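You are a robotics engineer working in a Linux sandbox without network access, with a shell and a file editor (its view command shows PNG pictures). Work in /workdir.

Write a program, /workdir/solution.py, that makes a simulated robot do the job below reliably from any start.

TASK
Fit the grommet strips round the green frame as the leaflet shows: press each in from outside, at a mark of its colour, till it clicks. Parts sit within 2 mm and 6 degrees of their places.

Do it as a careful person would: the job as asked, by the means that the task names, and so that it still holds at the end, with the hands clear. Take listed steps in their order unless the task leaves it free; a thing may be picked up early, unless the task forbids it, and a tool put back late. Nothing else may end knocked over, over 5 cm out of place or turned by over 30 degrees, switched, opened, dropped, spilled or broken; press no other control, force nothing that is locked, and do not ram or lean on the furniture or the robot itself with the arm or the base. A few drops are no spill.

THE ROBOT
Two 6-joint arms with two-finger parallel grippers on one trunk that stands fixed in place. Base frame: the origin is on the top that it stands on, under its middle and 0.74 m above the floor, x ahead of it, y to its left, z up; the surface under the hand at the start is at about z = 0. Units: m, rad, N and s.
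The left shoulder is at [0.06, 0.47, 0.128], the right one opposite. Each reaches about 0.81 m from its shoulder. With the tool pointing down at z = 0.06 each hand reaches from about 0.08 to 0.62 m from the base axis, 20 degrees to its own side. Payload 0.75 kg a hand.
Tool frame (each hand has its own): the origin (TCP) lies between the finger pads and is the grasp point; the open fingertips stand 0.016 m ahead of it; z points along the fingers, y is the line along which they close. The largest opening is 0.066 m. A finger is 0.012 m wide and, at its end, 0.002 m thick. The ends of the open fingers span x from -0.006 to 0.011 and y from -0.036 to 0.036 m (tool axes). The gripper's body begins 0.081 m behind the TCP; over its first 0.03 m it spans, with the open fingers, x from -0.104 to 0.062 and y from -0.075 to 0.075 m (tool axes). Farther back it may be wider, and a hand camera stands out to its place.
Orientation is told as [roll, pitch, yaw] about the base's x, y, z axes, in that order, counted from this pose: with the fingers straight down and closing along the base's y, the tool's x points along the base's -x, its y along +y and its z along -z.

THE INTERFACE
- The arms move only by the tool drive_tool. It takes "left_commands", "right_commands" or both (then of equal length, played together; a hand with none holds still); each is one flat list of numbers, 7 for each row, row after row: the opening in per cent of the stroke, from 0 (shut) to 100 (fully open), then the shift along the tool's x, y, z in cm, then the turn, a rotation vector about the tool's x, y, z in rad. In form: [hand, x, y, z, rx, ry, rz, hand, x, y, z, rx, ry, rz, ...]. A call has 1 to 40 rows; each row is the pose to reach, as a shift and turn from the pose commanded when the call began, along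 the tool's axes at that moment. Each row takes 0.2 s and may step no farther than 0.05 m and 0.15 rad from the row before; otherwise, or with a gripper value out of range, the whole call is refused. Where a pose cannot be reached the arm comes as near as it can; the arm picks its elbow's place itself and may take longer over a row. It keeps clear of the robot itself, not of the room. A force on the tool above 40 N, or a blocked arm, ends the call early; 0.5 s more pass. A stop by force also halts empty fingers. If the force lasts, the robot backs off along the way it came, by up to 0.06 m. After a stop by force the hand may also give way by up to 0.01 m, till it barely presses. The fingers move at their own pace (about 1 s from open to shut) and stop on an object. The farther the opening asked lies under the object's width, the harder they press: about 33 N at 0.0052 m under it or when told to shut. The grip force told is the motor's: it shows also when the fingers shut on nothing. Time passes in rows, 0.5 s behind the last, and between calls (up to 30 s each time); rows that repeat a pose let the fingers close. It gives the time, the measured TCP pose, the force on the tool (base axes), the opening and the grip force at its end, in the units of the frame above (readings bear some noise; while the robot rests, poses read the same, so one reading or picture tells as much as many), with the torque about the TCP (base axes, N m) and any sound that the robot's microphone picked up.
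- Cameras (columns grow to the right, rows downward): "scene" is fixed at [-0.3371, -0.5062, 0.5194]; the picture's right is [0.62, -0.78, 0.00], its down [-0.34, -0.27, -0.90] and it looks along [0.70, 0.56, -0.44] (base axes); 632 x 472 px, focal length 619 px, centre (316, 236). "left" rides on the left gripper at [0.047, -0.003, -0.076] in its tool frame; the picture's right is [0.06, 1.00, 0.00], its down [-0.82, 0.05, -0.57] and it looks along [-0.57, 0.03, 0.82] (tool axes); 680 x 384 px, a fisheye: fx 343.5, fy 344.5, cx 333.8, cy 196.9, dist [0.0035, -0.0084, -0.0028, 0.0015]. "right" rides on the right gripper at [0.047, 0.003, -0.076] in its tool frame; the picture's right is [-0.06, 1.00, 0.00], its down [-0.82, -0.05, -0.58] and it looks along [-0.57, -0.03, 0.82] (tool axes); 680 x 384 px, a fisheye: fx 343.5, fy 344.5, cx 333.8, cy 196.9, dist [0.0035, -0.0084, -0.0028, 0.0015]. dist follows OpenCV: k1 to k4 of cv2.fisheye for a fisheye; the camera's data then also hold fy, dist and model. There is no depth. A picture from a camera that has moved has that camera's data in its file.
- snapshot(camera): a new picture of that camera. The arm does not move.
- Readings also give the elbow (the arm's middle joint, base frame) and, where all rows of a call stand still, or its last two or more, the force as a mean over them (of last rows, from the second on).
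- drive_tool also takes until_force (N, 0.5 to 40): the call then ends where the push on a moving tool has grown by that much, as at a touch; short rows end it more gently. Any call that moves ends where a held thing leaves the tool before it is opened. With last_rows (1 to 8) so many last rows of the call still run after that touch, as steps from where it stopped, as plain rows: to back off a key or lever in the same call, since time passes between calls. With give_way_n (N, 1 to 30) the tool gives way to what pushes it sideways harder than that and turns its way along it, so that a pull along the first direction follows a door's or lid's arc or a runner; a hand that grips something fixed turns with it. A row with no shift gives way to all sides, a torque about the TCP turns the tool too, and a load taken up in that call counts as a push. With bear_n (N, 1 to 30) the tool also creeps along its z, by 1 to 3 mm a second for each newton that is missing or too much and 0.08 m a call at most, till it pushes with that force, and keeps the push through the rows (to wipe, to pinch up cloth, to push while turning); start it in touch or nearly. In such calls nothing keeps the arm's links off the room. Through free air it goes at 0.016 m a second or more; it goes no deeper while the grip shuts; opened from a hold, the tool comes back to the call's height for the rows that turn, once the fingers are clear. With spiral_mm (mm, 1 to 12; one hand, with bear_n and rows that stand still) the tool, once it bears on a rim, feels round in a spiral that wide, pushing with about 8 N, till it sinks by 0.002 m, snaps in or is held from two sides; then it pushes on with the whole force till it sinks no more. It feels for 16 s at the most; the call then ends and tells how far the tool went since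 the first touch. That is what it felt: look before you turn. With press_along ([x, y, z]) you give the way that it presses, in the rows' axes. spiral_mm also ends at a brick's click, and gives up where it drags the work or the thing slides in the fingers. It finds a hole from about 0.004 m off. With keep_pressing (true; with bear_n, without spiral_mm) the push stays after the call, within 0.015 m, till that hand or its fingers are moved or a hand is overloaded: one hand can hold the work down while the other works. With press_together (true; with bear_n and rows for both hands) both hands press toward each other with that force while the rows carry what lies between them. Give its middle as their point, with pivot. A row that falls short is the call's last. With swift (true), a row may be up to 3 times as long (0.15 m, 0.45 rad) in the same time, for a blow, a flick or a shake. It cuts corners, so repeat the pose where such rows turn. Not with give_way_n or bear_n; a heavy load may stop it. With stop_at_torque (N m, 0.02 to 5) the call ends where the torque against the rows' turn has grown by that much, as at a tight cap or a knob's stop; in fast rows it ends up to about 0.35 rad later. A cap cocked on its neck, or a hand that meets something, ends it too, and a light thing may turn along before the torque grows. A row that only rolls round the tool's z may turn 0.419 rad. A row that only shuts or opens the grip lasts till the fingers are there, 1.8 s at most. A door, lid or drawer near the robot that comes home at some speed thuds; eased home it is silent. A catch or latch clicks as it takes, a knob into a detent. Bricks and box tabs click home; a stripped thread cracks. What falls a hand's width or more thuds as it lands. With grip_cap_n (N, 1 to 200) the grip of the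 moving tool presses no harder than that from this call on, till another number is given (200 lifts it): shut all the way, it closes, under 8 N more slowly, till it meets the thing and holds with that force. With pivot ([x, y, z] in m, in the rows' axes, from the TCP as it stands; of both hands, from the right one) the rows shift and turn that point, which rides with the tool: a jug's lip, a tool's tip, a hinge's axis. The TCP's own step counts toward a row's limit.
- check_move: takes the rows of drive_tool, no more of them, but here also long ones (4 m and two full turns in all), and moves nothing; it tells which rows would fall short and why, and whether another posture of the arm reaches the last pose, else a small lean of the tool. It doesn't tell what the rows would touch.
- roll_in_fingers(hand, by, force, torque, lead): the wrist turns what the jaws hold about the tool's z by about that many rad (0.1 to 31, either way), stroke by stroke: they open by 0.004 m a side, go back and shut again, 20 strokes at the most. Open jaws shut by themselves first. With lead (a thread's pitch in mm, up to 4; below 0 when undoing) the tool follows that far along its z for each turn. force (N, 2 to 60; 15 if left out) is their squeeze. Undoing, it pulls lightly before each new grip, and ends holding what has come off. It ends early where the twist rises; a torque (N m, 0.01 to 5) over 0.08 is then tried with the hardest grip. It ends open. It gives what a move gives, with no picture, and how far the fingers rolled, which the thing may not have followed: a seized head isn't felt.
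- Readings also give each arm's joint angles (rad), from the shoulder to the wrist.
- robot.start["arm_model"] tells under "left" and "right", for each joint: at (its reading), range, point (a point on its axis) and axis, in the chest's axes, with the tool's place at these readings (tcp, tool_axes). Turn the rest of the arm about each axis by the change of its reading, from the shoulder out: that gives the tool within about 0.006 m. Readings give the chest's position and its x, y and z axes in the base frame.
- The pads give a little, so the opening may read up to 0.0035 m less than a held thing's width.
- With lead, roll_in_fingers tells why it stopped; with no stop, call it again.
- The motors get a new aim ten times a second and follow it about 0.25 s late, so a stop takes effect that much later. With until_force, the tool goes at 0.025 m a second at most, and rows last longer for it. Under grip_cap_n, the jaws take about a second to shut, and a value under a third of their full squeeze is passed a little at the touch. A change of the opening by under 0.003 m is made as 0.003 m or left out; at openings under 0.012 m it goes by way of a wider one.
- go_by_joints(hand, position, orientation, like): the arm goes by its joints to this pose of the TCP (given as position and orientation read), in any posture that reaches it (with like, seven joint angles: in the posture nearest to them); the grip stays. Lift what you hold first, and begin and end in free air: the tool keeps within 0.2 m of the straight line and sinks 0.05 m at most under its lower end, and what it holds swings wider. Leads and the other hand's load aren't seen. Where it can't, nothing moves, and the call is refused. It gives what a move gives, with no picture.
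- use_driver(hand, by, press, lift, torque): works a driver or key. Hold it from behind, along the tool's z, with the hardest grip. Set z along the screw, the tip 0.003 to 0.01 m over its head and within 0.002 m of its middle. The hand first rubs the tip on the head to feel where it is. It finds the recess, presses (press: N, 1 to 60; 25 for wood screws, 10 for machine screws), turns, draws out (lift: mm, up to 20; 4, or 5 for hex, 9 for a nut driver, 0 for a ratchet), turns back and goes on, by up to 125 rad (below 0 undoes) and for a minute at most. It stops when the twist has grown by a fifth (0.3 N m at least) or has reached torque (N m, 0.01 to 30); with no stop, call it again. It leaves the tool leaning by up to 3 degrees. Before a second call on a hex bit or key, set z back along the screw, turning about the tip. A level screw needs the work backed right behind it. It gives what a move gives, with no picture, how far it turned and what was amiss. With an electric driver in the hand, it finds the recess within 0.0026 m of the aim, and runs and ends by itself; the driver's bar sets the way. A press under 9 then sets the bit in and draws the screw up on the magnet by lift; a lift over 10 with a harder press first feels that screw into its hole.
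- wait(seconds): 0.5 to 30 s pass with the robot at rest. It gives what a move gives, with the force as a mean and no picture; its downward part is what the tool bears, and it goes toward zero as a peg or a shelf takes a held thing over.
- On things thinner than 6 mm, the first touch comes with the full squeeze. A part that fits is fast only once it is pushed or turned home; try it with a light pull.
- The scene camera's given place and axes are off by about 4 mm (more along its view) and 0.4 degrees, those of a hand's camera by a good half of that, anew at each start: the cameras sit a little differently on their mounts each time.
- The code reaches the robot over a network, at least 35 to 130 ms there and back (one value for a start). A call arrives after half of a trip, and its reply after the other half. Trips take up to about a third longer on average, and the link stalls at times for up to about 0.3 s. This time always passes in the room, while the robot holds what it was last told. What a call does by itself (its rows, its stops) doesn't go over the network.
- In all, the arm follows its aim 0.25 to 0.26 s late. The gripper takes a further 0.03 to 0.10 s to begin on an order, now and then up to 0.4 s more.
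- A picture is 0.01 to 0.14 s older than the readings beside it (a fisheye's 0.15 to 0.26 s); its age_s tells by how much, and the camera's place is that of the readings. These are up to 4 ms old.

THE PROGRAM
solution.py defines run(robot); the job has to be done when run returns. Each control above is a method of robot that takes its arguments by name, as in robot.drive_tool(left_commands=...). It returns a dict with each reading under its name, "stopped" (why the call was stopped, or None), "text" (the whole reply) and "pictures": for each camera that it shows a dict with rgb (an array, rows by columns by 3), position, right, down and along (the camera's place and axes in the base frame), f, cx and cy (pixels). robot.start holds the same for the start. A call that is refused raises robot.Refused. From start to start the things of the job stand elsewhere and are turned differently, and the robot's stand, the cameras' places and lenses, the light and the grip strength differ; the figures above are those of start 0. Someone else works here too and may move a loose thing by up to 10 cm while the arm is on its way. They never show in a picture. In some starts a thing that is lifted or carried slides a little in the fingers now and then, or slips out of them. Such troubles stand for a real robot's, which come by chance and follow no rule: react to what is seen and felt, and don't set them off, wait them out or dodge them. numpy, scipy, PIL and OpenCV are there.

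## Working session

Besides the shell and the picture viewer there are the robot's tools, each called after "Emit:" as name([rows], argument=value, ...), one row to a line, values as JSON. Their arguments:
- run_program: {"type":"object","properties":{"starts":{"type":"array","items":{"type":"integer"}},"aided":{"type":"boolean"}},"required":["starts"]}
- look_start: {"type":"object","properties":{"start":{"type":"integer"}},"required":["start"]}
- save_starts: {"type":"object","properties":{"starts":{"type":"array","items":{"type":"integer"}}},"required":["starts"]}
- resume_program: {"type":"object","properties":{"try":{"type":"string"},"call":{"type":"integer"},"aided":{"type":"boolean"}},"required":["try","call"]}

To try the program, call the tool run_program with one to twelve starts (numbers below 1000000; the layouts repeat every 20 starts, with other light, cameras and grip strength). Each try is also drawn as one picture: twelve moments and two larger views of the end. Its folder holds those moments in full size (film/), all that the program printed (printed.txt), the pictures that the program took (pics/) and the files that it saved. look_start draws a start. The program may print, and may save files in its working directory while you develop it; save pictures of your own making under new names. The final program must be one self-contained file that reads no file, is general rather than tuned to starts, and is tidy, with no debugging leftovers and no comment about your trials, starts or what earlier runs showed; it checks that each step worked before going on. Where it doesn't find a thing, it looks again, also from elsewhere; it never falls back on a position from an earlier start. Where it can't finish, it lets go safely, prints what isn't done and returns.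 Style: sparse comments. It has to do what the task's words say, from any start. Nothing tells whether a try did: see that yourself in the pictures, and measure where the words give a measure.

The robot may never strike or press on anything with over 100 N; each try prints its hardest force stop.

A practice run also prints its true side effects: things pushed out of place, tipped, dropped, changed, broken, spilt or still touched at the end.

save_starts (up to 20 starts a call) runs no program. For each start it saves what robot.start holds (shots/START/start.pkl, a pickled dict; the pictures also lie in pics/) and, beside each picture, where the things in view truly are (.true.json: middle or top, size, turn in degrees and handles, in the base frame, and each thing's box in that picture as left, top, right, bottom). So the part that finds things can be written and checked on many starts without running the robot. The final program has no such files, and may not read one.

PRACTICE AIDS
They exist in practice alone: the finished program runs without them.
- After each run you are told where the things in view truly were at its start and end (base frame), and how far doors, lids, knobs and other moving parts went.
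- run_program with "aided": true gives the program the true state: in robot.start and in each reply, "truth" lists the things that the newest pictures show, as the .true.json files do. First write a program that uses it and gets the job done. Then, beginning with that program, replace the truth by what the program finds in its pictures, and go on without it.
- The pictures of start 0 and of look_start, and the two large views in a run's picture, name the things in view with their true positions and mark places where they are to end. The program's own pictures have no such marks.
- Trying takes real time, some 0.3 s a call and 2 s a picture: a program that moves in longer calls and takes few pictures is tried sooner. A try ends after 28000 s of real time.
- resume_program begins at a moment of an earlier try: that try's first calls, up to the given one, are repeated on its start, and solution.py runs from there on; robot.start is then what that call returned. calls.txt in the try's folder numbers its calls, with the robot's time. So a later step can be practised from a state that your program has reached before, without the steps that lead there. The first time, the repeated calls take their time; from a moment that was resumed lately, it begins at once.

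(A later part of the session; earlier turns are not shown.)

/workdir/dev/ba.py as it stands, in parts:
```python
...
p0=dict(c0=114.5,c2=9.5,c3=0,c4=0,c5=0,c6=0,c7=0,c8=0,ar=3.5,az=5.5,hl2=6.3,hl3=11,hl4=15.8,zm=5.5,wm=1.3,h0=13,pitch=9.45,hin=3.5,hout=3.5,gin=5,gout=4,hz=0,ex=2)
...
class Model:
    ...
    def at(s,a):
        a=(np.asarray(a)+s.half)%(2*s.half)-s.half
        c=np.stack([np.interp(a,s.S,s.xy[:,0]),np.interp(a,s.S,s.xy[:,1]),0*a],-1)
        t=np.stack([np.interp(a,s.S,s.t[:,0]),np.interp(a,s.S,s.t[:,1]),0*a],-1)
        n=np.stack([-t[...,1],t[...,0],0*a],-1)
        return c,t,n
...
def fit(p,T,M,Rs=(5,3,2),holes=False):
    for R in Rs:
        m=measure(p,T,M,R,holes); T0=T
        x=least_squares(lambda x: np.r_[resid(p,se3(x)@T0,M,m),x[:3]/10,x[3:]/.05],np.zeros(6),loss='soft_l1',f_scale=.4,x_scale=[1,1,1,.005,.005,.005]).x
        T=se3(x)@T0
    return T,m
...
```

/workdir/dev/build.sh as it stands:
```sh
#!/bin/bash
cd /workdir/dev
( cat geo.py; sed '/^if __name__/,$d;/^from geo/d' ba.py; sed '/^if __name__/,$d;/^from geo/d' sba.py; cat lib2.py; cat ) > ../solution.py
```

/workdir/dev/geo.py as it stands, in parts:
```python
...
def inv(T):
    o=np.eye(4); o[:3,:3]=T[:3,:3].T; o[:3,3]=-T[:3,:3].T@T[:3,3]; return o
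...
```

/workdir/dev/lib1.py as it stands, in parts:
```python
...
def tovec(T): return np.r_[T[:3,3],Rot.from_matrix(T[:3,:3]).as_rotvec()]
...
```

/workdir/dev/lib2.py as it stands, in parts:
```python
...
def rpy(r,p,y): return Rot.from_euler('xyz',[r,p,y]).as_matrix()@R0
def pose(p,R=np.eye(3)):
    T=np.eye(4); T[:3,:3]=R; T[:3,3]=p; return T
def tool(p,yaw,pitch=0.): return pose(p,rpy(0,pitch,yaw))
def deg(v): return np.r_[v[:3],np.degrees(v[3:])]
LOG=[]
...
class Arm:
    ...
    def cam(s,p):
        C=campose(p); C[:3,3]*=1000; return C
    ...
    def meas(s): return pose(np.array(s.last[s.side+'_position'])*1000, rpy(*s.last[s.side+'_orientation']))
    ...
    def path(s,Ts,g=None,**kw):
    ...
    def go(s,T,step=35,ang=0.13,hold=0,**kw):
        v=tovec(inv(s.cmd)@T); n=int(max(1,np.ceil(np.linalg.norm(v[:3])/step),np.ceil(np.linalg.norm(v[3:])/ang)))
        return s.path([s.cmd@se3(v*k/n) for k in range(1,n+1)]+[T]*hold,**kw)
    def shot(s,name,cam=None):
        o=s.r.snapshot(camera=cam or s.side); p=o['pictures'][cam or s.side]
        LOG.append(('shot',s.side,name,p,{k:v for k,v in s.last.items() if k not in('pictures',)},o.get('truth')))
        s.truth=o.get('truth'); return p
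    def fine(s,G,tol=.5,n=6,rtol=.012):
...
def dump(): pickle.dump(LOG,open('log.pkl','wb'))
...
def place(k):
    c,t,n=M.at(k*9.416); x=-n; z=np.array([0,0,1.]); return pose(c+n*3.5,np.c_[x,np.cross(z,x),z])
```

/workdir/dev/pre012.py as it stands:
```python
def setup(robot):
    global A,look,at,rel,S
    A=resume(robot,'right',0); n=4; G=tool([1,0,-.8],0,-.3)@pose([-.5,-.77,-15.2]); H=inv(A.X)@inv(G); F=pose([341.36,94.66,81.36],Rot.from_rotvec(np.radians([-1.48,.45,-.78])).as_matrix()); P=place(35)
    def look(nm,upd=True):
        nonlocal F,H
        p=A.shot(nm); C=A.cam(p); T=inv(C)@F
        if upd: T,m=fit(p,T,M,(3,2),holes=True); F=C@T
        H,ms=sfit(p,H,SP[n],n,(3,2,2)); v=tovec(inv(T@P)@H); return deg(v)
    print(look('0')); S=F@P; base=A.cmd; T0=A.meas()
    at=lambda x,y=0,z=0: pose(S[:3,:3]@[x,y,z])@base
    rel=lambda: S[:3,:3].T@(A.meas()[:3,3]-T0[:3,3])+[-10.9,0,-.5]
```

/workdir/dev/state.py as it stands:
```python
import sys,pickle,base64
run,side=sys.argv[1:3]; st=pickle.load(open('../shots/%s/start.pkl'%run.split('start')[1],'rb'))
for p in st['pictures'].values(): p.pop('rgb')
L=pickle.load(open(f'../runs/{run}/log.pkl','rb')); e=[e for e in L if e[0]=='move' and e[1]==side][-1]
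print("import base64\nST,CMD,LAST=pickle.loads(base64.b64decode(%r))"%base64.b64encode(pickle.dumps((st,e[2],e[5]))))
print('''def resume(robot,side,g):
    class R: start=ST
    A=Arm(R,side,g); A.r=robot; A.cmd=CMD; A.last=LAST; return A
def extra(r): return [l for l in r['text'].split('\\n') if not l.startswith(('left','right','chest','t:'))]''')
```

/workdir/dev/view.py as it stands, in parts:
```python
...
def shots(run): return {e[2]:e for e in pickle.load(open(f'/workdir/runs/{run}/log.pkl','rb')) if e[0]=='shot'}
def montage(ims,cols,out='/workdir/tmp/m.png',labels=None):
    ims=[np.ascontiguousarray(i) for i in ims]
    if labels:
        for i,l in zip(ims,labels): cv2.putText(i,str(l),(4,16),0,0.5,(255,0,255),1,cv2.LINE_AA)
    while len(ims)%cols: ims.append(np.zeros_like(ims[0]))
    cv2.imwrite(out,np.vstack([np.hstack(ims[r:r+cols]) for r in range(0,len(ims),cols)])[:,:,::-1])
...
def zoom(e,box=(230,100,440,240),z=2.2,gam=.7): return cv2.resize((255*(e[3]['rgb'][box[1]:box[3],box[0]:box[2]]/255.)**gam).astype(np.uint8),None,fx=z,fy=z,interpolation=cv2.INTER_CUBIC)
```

Emit:
resume_program(try="017_start0", call=79, aided=true)

```text
start 0: the program ran to its end; ended at 98 s after 36 calls; force stops 1, the hardest at 40 N; side effects: rim strip6 is still touched; picture: runs/018_start0/film.png
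truly, at the start (base frame, m): frame jig middle [0.34, 0.309, 0.049], turned -90.0 degrees; short grommet strip middle [0.278, -0.312, 0.013], turned -87.0 degrees; short grommet strip middle [0.275, -0.25, 0.013], turned -87.0 degrees; medium grommet strip middle [0.336, -0.309, 0.013], turned -87.0 degrees; medium grommet strip middle [0.333, -0.247, 0.013], turned -87.0 degrees; long grommet strip middle [0.393, -0.295, 0.013], turned -87.0 degrees; long grommet strip middle [0.388, -0.213, 0.013], turned -87.0 degrees; long grommet strip middle [0.384, -0.131, 0.013], turned -87.0 degrees; long grommet strip middle [0.438, -0.292, 0.013], turned -87.0 degrees; long grommet strip middle [0.433, -0.21, 0.013], turned -87.0 degrees; long grommet strip middle [0.428, -0.129, 0.013], turned -87.0 degrees; medium grommet strip middle [0.329, -0.185, 0.013], turned -87.0 degrees; medium grommet strip middle [0.326, -0.123, 0.013], turned -87.0 degrees; short grommet strip middle [0.271, -0.188, 0.013], turned -87.0 degrees; short grommet strip middle [0.268, -0.127, 0.013], turned -87.0 degrees; grommet strip board middle [0.34, -0.216, 0.006], turned -87.0 degrees
truly, at the end (base frame, m): frame jig middle [0.34, 0.309, 0.049], turned -90.0 degrees; short grommet strip middle [0.278, -0.312, 0.013], turned -87.0 degrees; short grommet strip middle [0.275, -0.25, 0.013], turned -87.0 degrees; medium grommet strip middle [0.336, -0.309, 0.013], turned -87.0 degrees; medium grommet strip middle [0.333, -0.247, 0.013], turned -87.0 degrees; long grommet strip middle [0.393, -0.295, 0.013], turned -87.0 degrees; long grommet strip middle [0.388, -0.213, 0.013], turned -87.0 degrees; long grommet strip middle [0.372, -0.019, 0.085], turned 15.0 degrees; long grommet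 strip middle [0.438, -0.292, 0.013], turned -87.0 degrees; long grommet strip middle [0.433, -0.21, 0.013], turned -87.0 degrees; long grommet strip middle [0.428, -0.129, 0.013], turned -87.0 degrees; medium grommet strip middle [0.329, -0.185, 0.013], turned -87.0 degrees; medium grommet strip middle [0.326, -0.123, 0.013], turned -87.0 degrees; short grommet strip middle [0.271, -0.188, 0.013], turned -87.0 degrees; short grommet strip middle [0.268, -0.127, 0.013], turned -87.0 degrees; grommet strip board middle [0.34, -0.216, 0.006], turned -87.0 degrees
0 [0. 0. 0.] [ 3.38 -4.98  1.71] [] [([0.372, -0.019, 0.085], 15.0, 90)]
1 [-14.8    0.81  -8.5 ] [  8.28 -10.7    0.62] [] [([0.372, -0.019, 0.085], 15.0, 90)]
2 [-15.11   0.89  -8.22] [  7.94 -11.54   0.93] [] [([0.372, -0.019, 0.085], 15.0, 90)]
3 [-10.72   1.24  -5.8 ] [-5.4   7.68 -1.19] [] [([0.372, -0.019, 0.085], 15.0, 90)]
4 [-8.18  1.02 -4.16] [-8.17 10.45 -1.81] [] [([0.372, -0.019, 0.085], 15.0, 90)]
5 [-6.    0.47 -3.13] [-7.06 10.04 -3.24] [] [([0.372, -0.019, 0.085], 15.0, 90)]
6 [-5.69 -0.44 -3.59] [-8.38 10.28 -2.52] [] [([0.372, -0.019, 0.085], 15.0, 90)]
7 [-5.52 -2.25 -3.93] [-11.13  11.    -1.78] [] [([0.372, -0.019, 0.085], 15.0, 90)]
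8 [-5.49 -3.29 -3.7 ] [-10.15   9.84  -0.69] [] [([0.372, -0.019, 0.085], 15.0, 90)]
9 [-5.64 -5.52 -3.75] [-13.57  11.63  -1.52] [] [([0.372, -0.019, 0.085], 15.0, 90)]
10 [-5.58 -7.7  -3.79] [-12.28  11.3   -2.05] [] [([0.372, -0.019, 0.085], 15.0, 90)]
11 [-5.76 -8.79 -3.67] [-15.41  12.85  -0.15] [] [([0.372, -0.019, 0.085], 15.0, 90)]
12 [-5.74 -9.11 -3.76] [-17.95  14.94  -0.64] [] [([0.372, -0.019, 0.085], 15.0, 90)]
13 [ -5.45 -10.01  -3.72] [-19.59  16.94   0.93] [] [([0.372, -0.019, 0.085], 15.0, 90)]
14 [ -5.5  -10.2   -3.71] [-22.81  18.18   1.23] [] [([0.372, -0.019, 0.085], 15.0, 90)]
15 [ -5.46 -10.42  -3.71] [-24.09  20.59   1.9 ] [] [([0.372, -0.019, 0.085], 15.0, 90)]
16 [ -5.46 -10.42  -3.71] [-26.46  23.17   2.4 ] [] [([0.372, -0.019, 0.085], 15.0, 90)]
17 [ -5.43 -10.73  -3.7 ] [-29.09  25.92   2.99] [] [([0.372, -0.019, 0.085], 15.0, 90)]
```

```bash
cd /workdir/dev; python3 -c "
from view import *
S=shots('018_start0'); ks=list(S); ks=ks[:2]+ks[3::2]
montage([zoom(S[k],box=(190,60,490,260),z=1.6) for k in ks[:9]],3,labels=ks)
"
```

```text
(no output)
```

View /workdir/tmp/m.png

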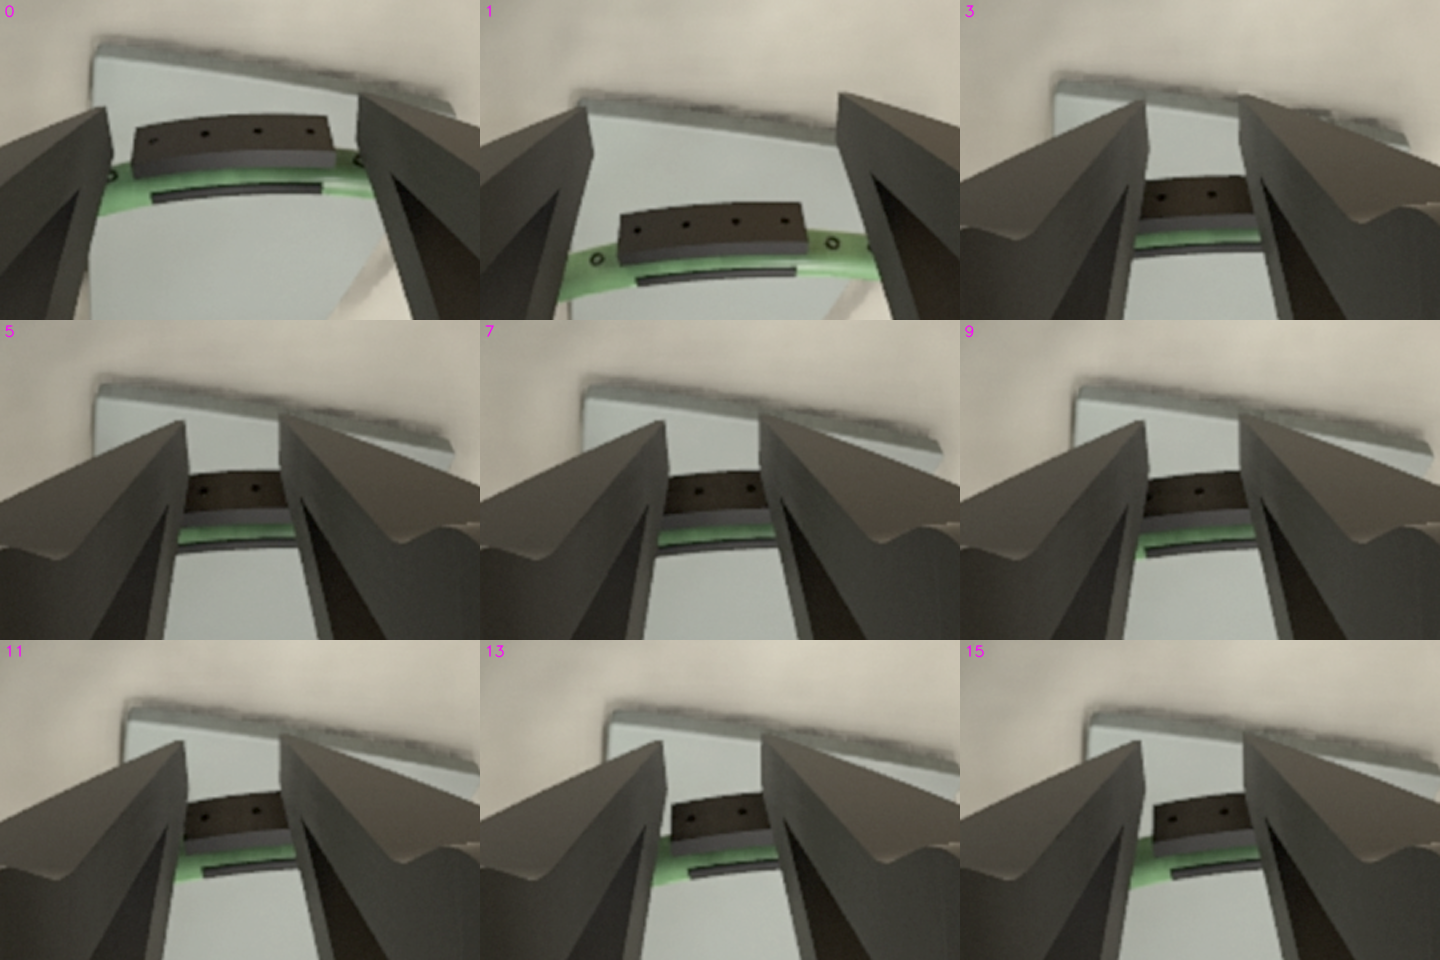

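```bash
cd /workdir/dev; ./build.sh <<'EOF'
def run(robot):
  try:
    d=np.array([-.955,0,.296]); u=np.array([-.296,0,-.955]); p0=None
    for i,(g,x,z,n) in enumerate([(0,0,0,1),(0,-7,4,2)]+[(0,-3,.7,2)]*8):
        r=robot.drive_tool(right_commands=[g,*((d*x+u*z)/10),0,0,0]*n); T=pose(np.array(r['right_position'])*1000,rpy(*r['right_orientation']))
        if p0 is None: p0=T@inv(tool([0,0,0],0,-.3)); 
        o=robot.snapshot(camera='right'); LOG.append(('shot','right',str(i),o['pictures']['right'],r,o.get('truth')))
        print(i,p0[:3,:3].T@(T[:3,3]-p0[:3,3]),p0[:3,:3].T@r['right_force'],r['right_gripper_width'],[l for l in r['text'].split('\n') if not l.startswith(('left','right','chest','t:','stops'))],[(t['centre'],t['yaw'],t['tilt']) for t in o['truth'] if 'long' in t['name'] and t['centre'][1]>-.1])
        if r['stopped']: break
  finally: dump()
EOF
```

```text
(no output)
```

Emit:
resume_program(try="016_start0", call=70, aided=true)

```text
start 0: the program ran to its end; ended at 77 s after 20 calls; force stops 0; side effects: rim strip6 is still touched; picture: runs/019_start0/film.png
truly, at the start (base frame, m): frame jig middle [0.34, 0.309, 0.049], turned -90.0 degrees; short grommet strip middle [0.278, -0.312, 0.013], turned -87.0 degrees; short grommet strip middle [0.275, -0.25, 0.013], turned -87.0 degrees; medium grommet strip middle [0.336, -0.309, 0.013], turned -87.0 degrees; medium grommet strip middle [0.333, -0.247, 0.013], turned -87.0 degrees; long grommet strip middle [0.393, -0.295, 0.013], turned -87.0 degrees; long grommet strip middle [0.388, -0.213, 0.013], turned -87.0 degrees; long grommet strip middle [0.384, -0.131, 0.013], turned -87.0 degrees; long grommet strip middle [0.438, -0.292, 0.013], turned -87.0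 degrees; long grommet strip middle [0.433, -0.21, 0.013], turned -87.0 degrees; long grommet strip middle [0.428, -0.129, 0.013], turned -87.0 degrees; medium grommet strip middle [0.329, -0.185, 0.013], turned -87.0 degrees; medium grommet strip middle [0.326, -0.123, 0.013], turned -87.0 degrees; short grommet strip middle [0.271, -0.188, 0.013], turned -87.0 degrees; short grommet strip middle [0.268, -0.127, 0.013], turned -87.0 degrees; grommet strip board middle [0.34, -0.216, 0.006], turned -87.0 degrees
truly, at the end (base frame, m): frame jig middle [0.34, 0.309, 0.049], turned -90.0 degrees; short grommet strip middle [0.278, -0.312, 0.013], turned -87.0 degrees; short grommet strip middle [0.275, -0.25, 0.013], turned -87.0 degrees; medium grommet strip middle [0.336, -0.309, 0.013], turned -87.0 degrees; medium grommet strip middle [0.333, -0.247, 0.013], turned -87.0 degrees; long grommet strip middle [0.393, -0.295, 0.013], turned -87.0 degrees; long grommet strip middle [0.388, -0.213, 0.013], turned -87.0 degrees; long grommet strip middle [0.374, -0.046, 0.086], turned 16.0 degrees; long grommet strip middle [0.438, -0.292, 0.013], turned -87.0 degrees; long grommet strip middle [0.433, -0.21, 0.013], turned -87.0 degrees; long grommet strip middle [0.428, -0.129, 0.013], turned -87.0 degrees; medium grommet strip middle [0.329, -0.185, 0.013], turned -87.0 degrees; medium grommet strip middle [0.326, -0.123, 0.013], turned -87.0 degrees; short grommet strip middle [0.271, -0.188, 0.013], turned -87.0 degrees; short grommet strip middle [0.268, -0.127, 0.013], turned -87.0 degrees; grommet strip board middle [0.34, -0.216, 0.006], turned -87.0 degrees
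0 [0. 0. 0.] [-7.7  10.39 -2.11] 0.0348 [] [([0.369, -0.02, 0.085], 15.0, 90)]
1 [-0.24  0.27 -0.4 ] [ 8.11 -9.98  2.41] 0.0348 [] [([0.368, -0.021, 0.085], 15.0, 90)]
2 [-1.52  0.5  -0.61] [  9.33 -12.06   1.83] 0.0348 [] [([0.369, -0.022, 0.085], 15.0, 90)]
3 [-5.76  0.48 -0.75] [  8.25 -11.47   0.62] 0.0348 [] [([0.37, -0.026, 0.085], 15.0, 90)]
4 [-9.12  0.63 -2.08] [  8.97 -11.56  -0.87] 0.0348 [] [([0.37, -0.03, 0.083], 15.0, 90)]
5 [-12.22   1.03  -1.8 ] [  8.52 -11.64   0.12] 0.0348 [] [([0.371, -0.033, 0.083], 16.0, 90)]
6 [-16.23   0.74  -1.63] [  8.03 -11.93   0.62] 0.0348 [] [([0.372, -0.036, 0.083], 16.0, 90)]
7 [-19.05   1.07  -0.56] [  7.95 -11.08  -0.28] 0.0348 [] [([0.372, -0.039, 0.085], 15.0, 90)]
8 [-22.41   0.51   0.32] [  8.39 -10.99  -0.78] 0.0348 [] [([0.374, -0.043, 0.086], 15.0, 90)]
9 [-25.34   1.17   0.39] [  8.33 -11.59  -0.08] 0.0348 [] [([0.374, -0.046, 0.086], 16.0, 90)]
```

Emit:
resume_program(try="016_start0", call=86, aided=true)

```text
start 0: the program ran to its end; ended at 87 s after 20 calls; force stops 1, the hardest at 40 N; side effects: rim strip6 is still touched; picture: runs/020_start0/film.png
truly, at the start (base frame, m): frame jig middle [0.34, 0.309, 0.049], turned -90.0 degrees; short grommet strip middle [0.278, -0.312, 0.013], turned -87.0 degrees; short grommet strip middle [0.275, -0.25, 0.013], turned -87.0 degrees; medium grommet strip middle [0.336, -0.309, 0.013], turned -87.0 degrees; medium grommet strip middle [0.333, -0.247, 0.013], turned -87.0 degrees; long grommet strip middle [0.393, -0.295, 0.013], turned -87.0 degrees; long grommet strip middle [0.388, -0.213, 0.013], turned -87.0 degrees; long grommet strip middle [0.384, -0.131, 0.013], turned -87.0 degrees; long grommet strip middle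 [0.438, -0.292, 0.013], turned -87.0 degrees; long grommet strip middle [0.433, -0.21, 0.013], turned -87.0 degrees; long grommet strip middle [0.428, -0.129, 0.013], turned -87.0 degrees; medium grommet strip middle [0.329, -0.185, 0.013], turned -87.0 degrees; medium grommet strip middle [0.326, -0.123, 0.013], turned -87.0 degrees; short grommet strip middle [0.271, -0.188, 0.013], turned -87.0 degrees; short grommet strip middle [0.268, -0.127, 0.013], turned -87.0 degrees; grommet strip board middle [0.34, -0.216, 0.006], turned -87.0 degrees
truly, at the end (base frame, m): frame jig middle [0.34, 0.309, 0.049], turned -90.0 degrees; short grommet strip middle [0.278, -0.312, 0.013], turned -87.0 degrees; short grommet strip middle [0.275, -0.25, 0.013], turned -87.0 degrees; medium grommet strip middle [0.336, -0.309, 0.013], turned -87.0 degrees; medium grommet strip middle [0.333, -0.247, 0.013], turned -87.0 degrees; long grommet strip middle [0.393, -0.295, 0.013], turned -87.0 degrees; long grommet strip middle [0.388, -0.213, 0.013], turned -87.0 degrees; long grommet strip middle [0.378, -0.046, 0.089], turned 15.0 degrees; long grommet strip middle [0.438, -0.292, 0.013], turned -87.0 degrees; long grommet strip middle [0.433, -0.21, 0.013], turned -87.0 degrees; long grommet strip middle [0.428, -0.129, 0.013], turned -87.0 degrees; medium grommet strip middle [0.329, -0.185, 0.013], turned -87.0 degrees; medium grommet strip middle [0.326, -0.123, 0.013], turned -87.0 degrees; short grommet strip middle [0.271, -0.188, 0.013], turned -87.0 degrees; short grommet strip middle [0.268, -0.127, 0.013], turned -87.0 degrees; grommet strip board middle [0.34, -0.216, 0.006], turned -87.0 degrees
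0 [0. 0. 0.] [ 2.78 -3.68  1.84] 0.0348 [] [([0.371, -0.02, 0.085], 15.0, 90)]
1 [-2.21  0.57 -0.32] [  9.71 -11.66   2.09] 0.0348 [] [([0.371, -0.022, 0.085], 15.0, 90)]
2 [-6.59  0.76 -0.64] [  8.79 -11.55   0.44] 0.0348 [] [([0.372, -0.026, 0.084], 15.0, 90)]
3 [-9.01  1.16 -1.77] [ 8.67 -9.36 -0.12] 0.0348 [] [([0.372, -0.029, 0.084], 15.0, 90)]
4 [-12.94   0.95  -0.86] [  9.48 -12.45   0.7 ] 0.0348 [] [([0.373, -0.033, 0.085], 15.0, 90)]
5 [-15.26   0.63   0.24] [  8.99 -11.91   0.86] 0.0348 [] [([0.374, -0.035, 0.086], 15.0, 90)]
6 [-19.2    0.62   0.45] [ 6.08 -8.18 -0.28] 0.0348 [] [([0.375, -0.039, 0.086], 15.0, 90)]
7 [-21.42  -0.03   1.96] [  8.01 -11.88   0.01] 0.0348 [] [([0.376, -0.041, 0.088], 15.0, 90)]
8 [-24.83   0.44   2.28] [  8.76 -12.36   1.06] 0.0348 [] [([0.376, -0.044, 0.088], 15.0, 90)]
9 [-27.74   0.17   3.24] [  8.44 -11.86   1.64] 0.0348 [] [([0.378, -0.046, 0.089], 15.0, 90)]
```

```bash
cd /workdir/dev; (python3 state.py 012_start0 right; cat <<'EOF'
def run(robot):
  try:
    A=resume(robot,'right',70); A.last=robot.start; A.cmd=A.meas(); n=4
    F=pose([341.36,94.66,81.36],Rot.from_rotvec(np.radians([-1.48,.45,-.78])).as_matrix()); P=place(35); F=pose([2,0,0])@F
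    def look(nm):
        nonlocal F
        p=A.shot(nm); C=A.cam(p); T=inv(C)@F
        T,m=fit(p,T,M,(5,3,2),holes=False); F=C@T; print(nm,deg(tovec(F)),len(m[0]))
    A.go(pose([0,0,25])@A.cmd,g=100,hold=1); look('a')
    A.go(F@P@tool([15,0,45],0,.25),hold=2); look('top')
    A.go(F@P@tool([0,0,45],np.pi/2,0),hold=2); look('side')
    A.go(F@P@tool([0,0,40],np.pi,-.2),hold=2); look('in')
    A.go(F@P@tool([5,0,30],np.pi/2,0),hold=2); look('side2')
  finally: dump()
EOF
) | sed 's/np.pi\/2,0/-np.pi\/2,0/; s/np.pi,-.2/-np.pi,-.2/' | ./build.sh
```

```text
(no output)
```

Emit:
resume_program(try="017_start0", call=79, aided=true)

```text
start 0: the program ran to its end; ended at 92 s after 10 calls; force stops 0; side effects: none; picture: runs/021_start0/film.png
truly, at the start (base frame, m): frame jig middle [0.34, 0.309, 0.049], turned -90.0 degrees; short grommet strip middle [0.278, -0.312, 0.013], turned -87.0 degrees; short grommet strip middle [0.275, -0.25, 0.013], turned -87.0 degrees; medium grommet strip middle [0.336, -0.309, 0.013], turned -87.0 degrees; medium grommet strip middle [0.333, -0.247, 0.013], turned -87.0 degrees; long grommet strip middle [0.393, -0.295, 0.013], turned -87.0 degrees; long grommet strip middle [0.388, -0.213, 0.013], turned -87.0 degrees; long grommet strip middle [0.384, -0.131, 0.013], turned -87.0 degrees; long grommet strip middle [0.438, -0.292, 0.013], turned -87.0 degrees; long grommet strip middle [0.433, -0.21, 0.013], turned -87.0 degrees; long grommet strip middle [0.428, -0.129, 0.013], turned -87.0 degrees; medium grommet strip middle [0.329, -0.185, 0.013], turned -87.0 degrees; medium grommet strip middle [0.326, -0.123, 0.013], turned -87.0 degrees; short grommet strip middle [0.271, -0.188,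 0.013], turned -87.0 degrees; short grommet strip middle [0.268, -0.127, 0.013], turned -87.0 degrees; grommet strip board middle [0.34, -0.216, 0.006], turned -87.0 degrees
truly, at the end (base frame, m): frame jig middle [0.34, 0.309, 0.049], turned -90.0 degrees; short grommet strip middle [0.278, -0.312, 0.013], turned -87.0 degrees; short grommet strip middle [0.275, -0.25, 0.013], turned -87.0 degrees; medium grommet strip middle [0.336, -0.309, 0.013], turned -87.0 degrees; medium grommet strip middle [0.333, -0.247, 0.013], turned -87.0 degrees; long grommet strip middle [0.393, -0.295, 0.013], turned -87.0 degrees; long grommet strip middle [0.388, -0.213, 0.013], turned -87.0 degrees; long grommet strip middle [0.372, -0.019, 0.085], turned 15.0 degrees; long grommet strip middle [0.438, -0.292, 0.013], turned -87.0 degrees; long grommet strip middle [0.433, -0.21, 0.013], turned -87.0 degrees; long grommet strip middle [0.428, -0.129, 0.013], turned -87.0 degrees; medium grommet strip middle [0.329, -0.185, 0.013], turned -87.0 degrees; medium grommet strip middle [0.326, -0.123, 0.013], turned -87.0 degrees; short grommet strip middle [0.271, -0.188, 0.013], turned -87.0 degrees; short grommet strip middle [0.268, -0.127, 0.013], turned -87.0 degrees; grommet strip board middle [0.34, -0.216, 0.006], turned -87.0 degrees
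a [344.14  96.02  82.9   -1.37   0.46  -2.23] 111
top [344.93  94.53  83.44  -1.03  -0.36  -1.21] 60
side [344.31  96.94  82.47  -1.35   0.34  -1.01] 71
in [346.12  97.54  84.49  -0.75  -0.1   -0.99] 56
side2 [344.22  97.3   83.55  -1.21   0.5   -1.03] 79
```

```bash
cd /workdir/dev; python3 -c "
from view import *
S=shots('021_start0'); ks=list(S)[1:]
montage([zoom(S[k],box=(190,0,490,220),z=2.4) for k in ks[:9]],2,labels=ks)
"
```

```text
(no output)
```

View /workdir/tmp/m.png

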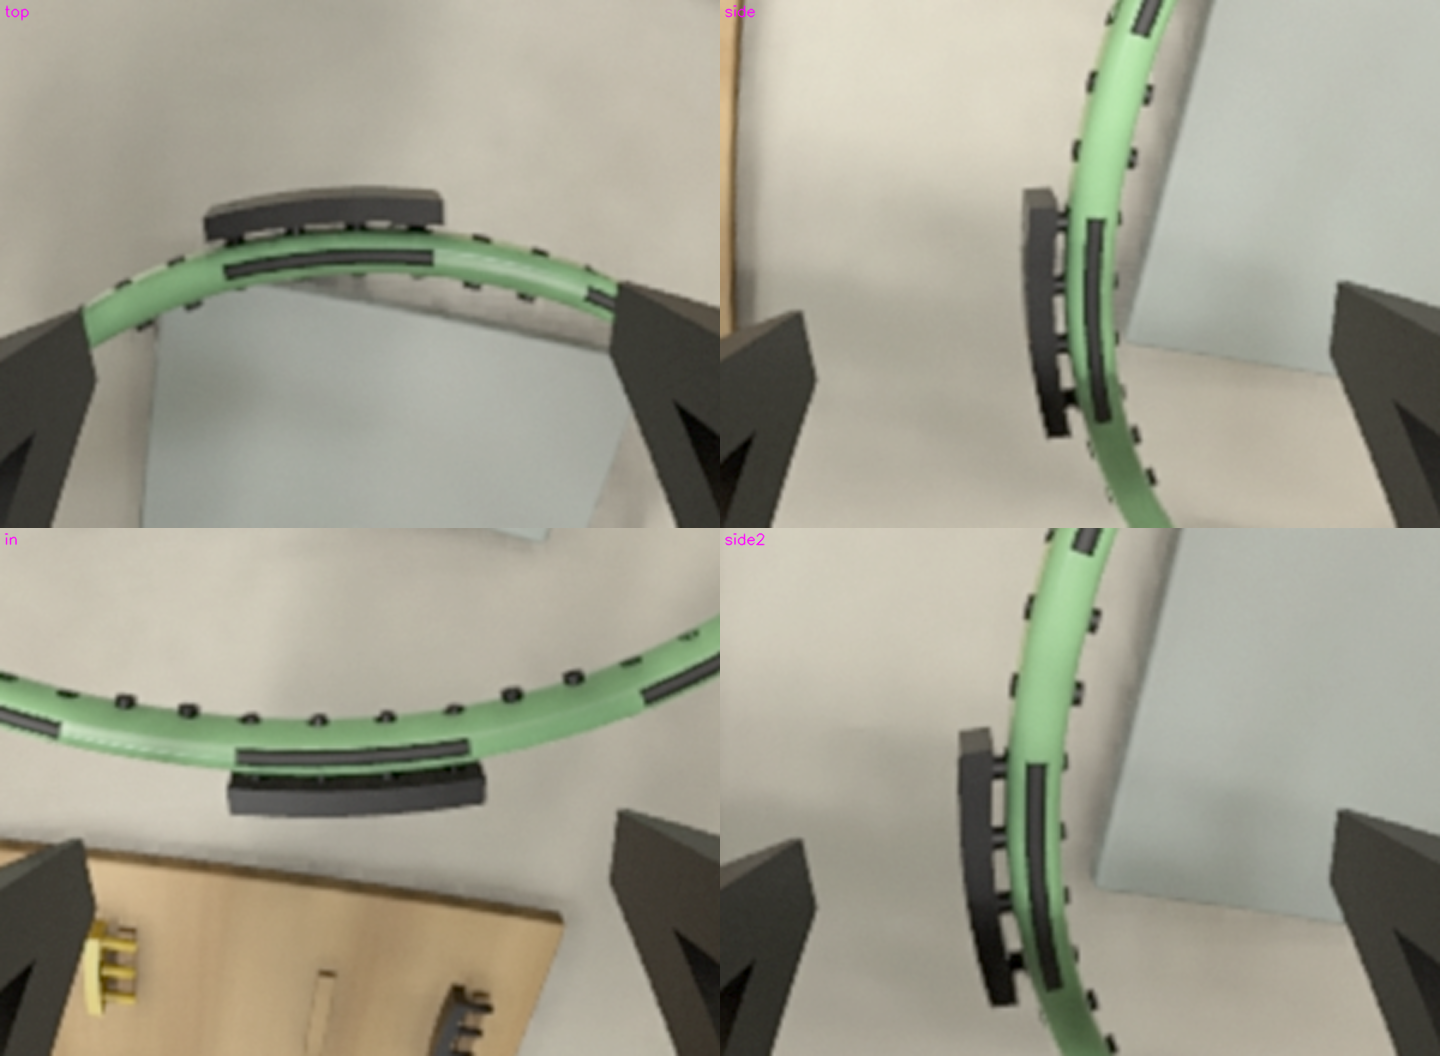

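```bash
cd /workdir/dev; (python3 state.py 021_start0 right; cat <<'EOF'
def run(robot):
  try:
    A=resume(robot,'right',100); n=4
    F=pose([344.22,97.3,83.55],Rot.from_rotvec(np.radians([-1.21,.5,-1.03])).as_matrix()); P=place(35)
    def look(nm,up=True):
        nonlocal F
        p=A.shot(nm); C=A.cam(p); T=inv(C)@F
        if up: T,m=fit(p,T,M,(3,2),holes=False); F=C@T
        print(nm,deg(tovec(inv(T@P)@inv(A.X)@pose([5.3,.77,15.2])@inv(tool([0,0,0],-np.pi/2)))),[(t['centre'],t['yaw'],t['tilt']) for t in A.truth if 'long' in t['name'] and t['centre'][1]>-.1])
    G=lambda z: F@P@tool([.5,0,z],-np.pi/2)@pose([-5.3,-.77,-15.2])
    A.go(G(18),hold=2,g=45); look('a'); A.fine(G(8),tol=.8); look('b'); A.fine(G(1.5),tol=.6); look('c')
    for i,g in enumerate((25,0,0,45)):
        r=A.path([A.cmd]*5,g=g); print(r['right_gripper_width'],r['right_finger_force'],r['right_force'],extra(r)); look('g%d'%i,False)
  finally: dump()
EOF
) | ./build.sh
```

```text
(no output)
```

Emit:
resume_program(try="021_start0", call=88, aided=true)

```text
start 0: the program ran to its end; ended at 118 s after 24 calls; force stops 0; side effects: none; picture: runs/022_start0/film.png
truly, at the start (base frame, m): frame jig middle [0.34, 0.309, 0.049], turned -90.0 degrees; short grommet strip middle [0.278, -0.312, 0.013], turned -87.0 degrees; short grommet strip middle [0.275, -0.25, 0.013], turned -87.0 degrees; medium grommet strip middle [0.336, -0.309, 0.013], turned -87.0 degrees; medium grommet strip middle [0.333, -0.247, 0.013], turned -87.0 degrees; long grommet strip middle [0.393, -0.295, 0.013], turned -87.0 degrees; long grommet strip middle [0.388, -0.213, 0.013], turned -87.0 degrees; long grommet strip middle [0.384, -0.131, 0.013], turned -87.0 degrees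; long grommet strip middle [0.438, -0.292, 0.013], turned -87.0 degrees; long grommet strip middle [0.433, -0.21, 0.013], turned -87.0 degrees; long grommet strip middle [0.428, -0.129, 0.013], turned -87.0 degrees; medium grommet strip middle [0.329, -0.185, 0.013], turned -87.0 degrees; medium grommet strip middle [0.326, -0.123, 0.013], turned -87.0 degrees; short grommet strip middle [0.271, -0.188, 0.013], turned -87.0 degrees; short grommet strip middle [0.268, -0.127, 0.013], turned -87.0 degrees; grommet strip board middle [0.34, -0.216, 0.006], turned -87.0 degrees
truly, at the end (base frame, m): frame jig middle [0.34, 0.309, 0.049], turned -90.0 degrees; short grommet strip middle [0.278, -0.312, 0.013], turned -87.0 degrees; short grommet strip middle [0.275, -0.25, 0.013], turned -87.0 degrees; medium grommet strip middle [0.336, -0.309, 0.013], turned -87.0 degrees; medium grommet strip middle [0.333, -0.247, 0.013], turned -87.0 degrees; long grommet strip middle [0.393, -0.295, 0.013], turned -87.0 degrees; long grommet strip middle [0.388, -0.213, 0.013], turned -87.0 degrees; long grommet strip middle [0.371, -0.018, 0.085], turned 15.0 degrees; long grommet strip middle [0.438, -0.292, 0.013], turned -87.0 degrees; long grommet strip middle [0.433, -0.21, 0.013], turned -87.0 degrees; long grommet strip middle [0.428, -0.129, 0.013], turned -87.0 degrees; medium grommet strip middle [0.329, -0.185, 0.013], turned -87.0 degrees; medium grommet strip middle [0.326, -0.123, 0.013], turned -87.0 degrees; short grommet strip middle [0.271, -0.188, 0.013], turned -87.0 degrees; short grommet strip middle [0.268, -0.127, 0.013], turned -87.0 degrees; grommet strip board middle [0.34, -0.216, 0.006], turned -87.0 degrees
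a [-0.14  2.95  6.7   0.67 -7.15  0.29] [([0.372, -0.019, 0.085], 15.0, 90)]
  fine 6 [-0.35 -0.17 -0.46  0.01  0.63 -0.14]
b [ 0.75 -0.37  7.84 -0.2  -0.05  0.28] [([0.372, -0.019, 0.085], 15.0, 90)]
  fine 6 [ 0.69  1.04 -0.4   0.33 -0.37  0.18]
c [-0.03  0.67  1.74 -0.05  0.51 -0.01] [([0.372, -0.019, 0.085], 15.0, 90)]
0.0168 0.0 [3.4, 7.6, -2.0] ['stops so far: 1, the hardest at 40 N']
g0 [ 0.42  0.91  2.5   0.    0.36 -0.03] [([0.372, -0.019, 0.085], 15.0, 90)]
0.0124 32.5 [2.2, 3.4, -5.9] ['heard: snap', 'stops so far: 1, the hardest at 40 N']
g1 [ 2.54  0.88  2.78 -0.21  0.13  0.03] [([0.371, -0.018, 0.085], 15.0, 89)]
0.0124 33.2 [1.7, 2.3, -3.8] ['stops so far: 1, the hardest at 40 N']
g2 [ 2.53  0.87  2.78 -0.21  0.14  0.03] [([0.371, -0.018, 0.085], 15.0, 89)]
0.0292 0.0 [1.3, 2.8, 1.4] ['stops so far: 1, the hardest at 40 N']
g3 [ 2.44  1.01  2.77 -0.2   0.15  0.03] [([0.371, -0.018, 0.085], 15.0, 90)]
```

```bash
cd /workdir/dev; python3 -c "
from view import *
S=shots('022_start0'); ks=list(S)[1:]
montage([zoom(S[k],box=(240,40,440,220),z=2.4) for k in ks[:9]],3,labels=ks)
"
```

```text
(no output)
```

View /workdir/tmp/m.png

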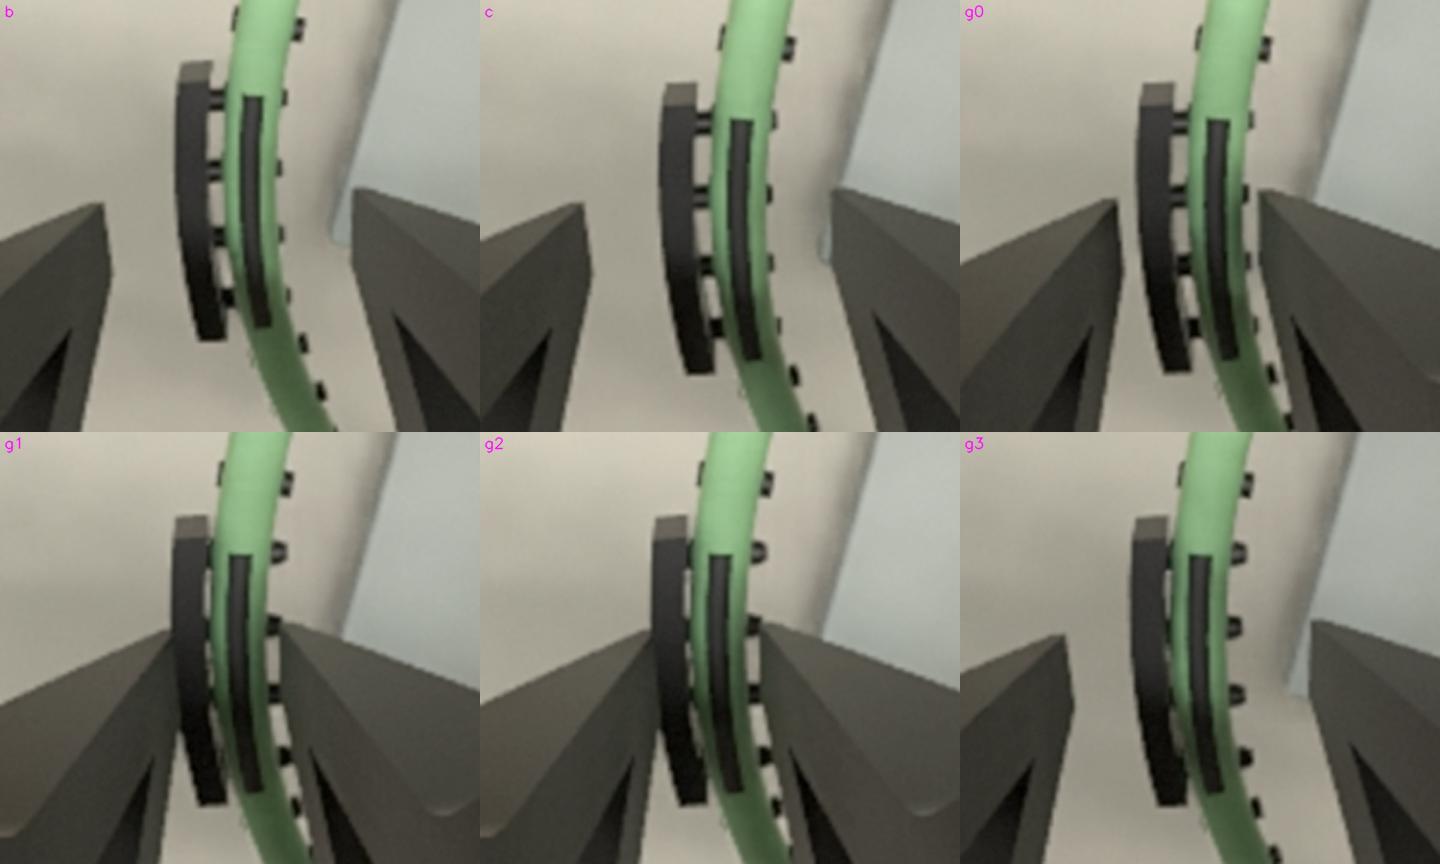

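```bash
cd /workdir/dev; (python3 state.py 012_start0 right; cat pre012.py - <<'EOF'
def run(robot):
  try:
    setup(robot)
    for dy,dz in [(0,0),(1,0),(-1,0),(0,1),(0,-1),(2,0),(-2,0),(0,2),(0,-2),(3,0),(-3,0),(0,3),(0,-3),(1.5,1.5),(4.5,0),(0,4.5),(0,-4.5)]:
        y,z=1+dy,-8.6+dz
        A.go(at(-26,y,z),hold=1); A.go(at(3,y,z),step=4,hold=1); v=look('a%s%s'%(dy,dz)); a=rel(); o=[]
        for x in (7,10,13):
            r=A.go(at(x,y,z),step=2,hold=1); o.append(np.round(rel()-a+v[:3],1))
        print((dy,dz),np.round(v,1),*o,np.round(S[:3,:3].T@r['right_force']),extra(r)); A.shot('b%s%s'%(dy,dz))
        A.go(at(5,y,z+4.5),hold=1); A.go(at(-12,y,z+8),step=4,hold=1)
  finally: dump()
EOF
) | ./build.sh
```

```text
(no output)
```

Emit:
resume_program(try="012_start0", call=55)

```text
start 0: the program ran to its end; ended at 229 s after 154 calls; force stops 0; side effects: rim strip6 is still touched; picture: runs/023_start0/film.png
truly, at the start (base frame, m): frame jig middle [0.34, 0.309, 0.049], turned -90.0 degrees; short grommet strip middle [0.278, -0.312, 0.013], turned -87.0 degrees; short grommet strip middle [0.275, -0.25, 0.013], turned -87.0 degrees; medium grommet strip middle [0.336, -0.309, 0.013], turned -87.0 degrees; medium grommet strip middle [0.333, -0.247, 0.013], turned -87.0 degrees; long grommet strip middle [0.393, -0.295, 0.013], turned -87.0 degrees; long grommet strip middle [0.388, -0.213, 0.013], turned -87.0 degrees; long grommet strip middle [0.384, -0.131, 0.013], turned -87.0 degrees; long grommet strip middle [0.438, -0.292, 0.013], turned -87.0 degrees; long grommet strip middle [0.433, -0.21, 0.013], turned -87.0 degrees; long grommet strip middle [0.428, -0.129, 0.013], turned -87.0 degrees; medium grommet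 strip middle [0.329, -0.185, 0.013], turned -87.0 degrees; medium grommet strip middle [0.326, -0.123, 0.013], turned -87.0 degrees; short grommet strip middle [0.271, -0.188, 0.013], turned -87.0 degrees; short grommet strip middle [0.268, -0.127, 0.013], turned -87.0 degrees; grommet strip board middle [0.34, -0.216, 0.006], turned -87.0 degrees
truly, at the end (base frame, m): frame jig middle [0.34, 0.309, 0.049], turned -90.0 degrees; short grommet strip middle [0.278, -0.312, 0.013], turned -87.0 degrees; short grommet strip middle [0.275, -0.25, 0.013], turned -87.0 degrees; medium grommet strip middle [0.336, -0.309, 0.013], turned -87.0 degrees; medium grommet strip middle [0.333, -0.247, 0.013], turned -87.0 degrees; long grommet strip middle [0.393, -0.295, 0.013], turned -87.0 degrees; long grommet strip middle [0.388, -0.213, 0.013], turned -87.0 degrees; long grommet strip middle [0.372, -0.044, 0.08], turned 16.0 degrees; long grommet strip middle [0.438, -0.292, 0.013], turned -87.0 degrees; long grommet strip middle [0.433, -0.21, 0.013], turned -87.0 degrees; long grommet strip middle [0.428, -0.129, 0.013], turned -87.0 degrees; medium grommet strip middle [0.329, -0.185, 0.013], turned -87.0 degrees; medium grommet strip middle [0.326, -0.123, 0.013], turned -87.0 degrees; short grommet strip middle [0.271, -0.188, 0.013], turned -87.0 degrees; short grommet strip middle [0.268, -0.127, 0.013], turned -87.0 degrees; grommet strip board middle [0.34, -0.216, 0.006], turned -87.0 degrees
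[-10.73   0.06  -0.52  -0.5   -0.4    0.02]
(0, 0) [-14.1   0.3  -0.4  -0.8  -0.4   0.2] [-10.1   0.3  -0.3] [-7.5  0.1 -0.8] [-4.7  0.1 -0.6] [-8. 10. -2.] []
(1, 0) [-14.    1.4  -0.3  -0.8  -0.5   0.1] [-10.    1.3  -0.1] [-7.6  0.5 -0.6] [-4.2  0.1 -0.3] [-7.  9. -3.] []
(-1, 0) [-13.6  -1.2  -0.4  -0.9  -0.5   0.1] [-9.9 -0.8 -0.5] [-7.9 -1.  -0.4] [-6.9 -0.6 -0.6] [-11.  13.  -1.] []
(0, 1) [-14.2   0.4   0.7  -0.9  -0.6   0.1] [-10.2  -0.5   0.5] [-7.9 -0.5  0.5] [-4.9  0.1 -0.2] [-8. 11. -2.] []
(0, -1) [-13.9   0.5  -2.   -1.2  -1.4  -0.3] [-10.2   1.2  -1.4] [-7.5 -0.4 -1.1] [-7.3 -0.6 -1. ] [-11.  12.  -0.] []
(2, 0) [-14.1   2.9   0.5  -1.2  -1.2   0.1] [-10.2   2.6  -0.4] [-9.   1.5 -0.8] [-6.   0.5 -0.5] [-7.  9. -2.] []
(-2, 0) [-13.8  -1.6  -0.1  -0.8  -0.8  -0.1] [-9.8 -1.4 -0.2] [-8.4 -1.4 -1.1] [-8.3 -1.5 -1.1] [-12.  14.  -0.] []
(0, 2) [-13.9   0.5   1.4  -0.7  -0.9  -0. ] [-10.    0.4   1.4] [-8.4 -0.5  0.6] [-6.  -0.2 -0.3] [-9. 10. -2.] []
(0, -2) [-14.1   0.4  -2.7  -1.1  -1.4  -0.3] [-10.4   0.3  -2.4] [-8.5  0.1 -2.1] [-8.3 -0.3 -1.9] [-12.  13.   1.] []
(3, 0) [-14.3   4.    0.2  -1.   -1.2   0.1] [-10.7   3.8  -0.5] [-9.7  2.9 -0.8] [-9.1  1.3 -1.3] [-10.   8.  -2.] []
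(-3, 0) [-14.3  -2.5  -0.4  -0.8  -0.7   0.1] [-10.4  -2.4  -0.4] [-9.4 -3.4 -1.4] [-9.5 -4.6 -1.6] [-12.  11.  -1.] []
(0, 3) [-13.8   0.9   2.7  -0.9  -1.5  -0.2] [-9.8  0.8  2.3] [-9.2 -0.   2.7] [-8.9 -1.3  1.5] [-10.  11.  -1.] []
(0, -3) [-14.2   1.1  -3.5  -1.4  -1.4  -0.5] [-10.5   1.6  -3.2] [-9.1 -0.1 -3.8] [-9.  -1.1 -3.9] [-11.  11.  -1.] []
(1.5, 1.5) [-14.2   2.8   0.9  -1.2  -1.2  -0.1] [-10.6   2.5   0.9] [-9.2  1.6  0.2] [-6.6  0.4 -0.5] [-9.  9. -2.] []
(4.5, 0) [-14.8   5.5  -0.5  -1.1  -1.2  -0.3] [-10.6   5.4  -0.4] [-9.9  4.5 -0.6] [-9.8  3.1 -1.8] [-10.  11.  -2.] []
(0, 4.5) [-15.    1.7   4.3  -2.3  -3.1  -1.4] [-10.4   1.1   4.1] [-9.6  0.1  3.1] [-9.5 -0.9  2.7] [-11.  12.  -1.] []
(0, -4.5) [-14.2   1.2  -5.1  -1.6  -1.5  -0.5] [-10.8   0.9  -5.7] [-9.   0.3 -5.3] [-9.  -0.3 -5.5] [-10.  11.  -1.] []
```

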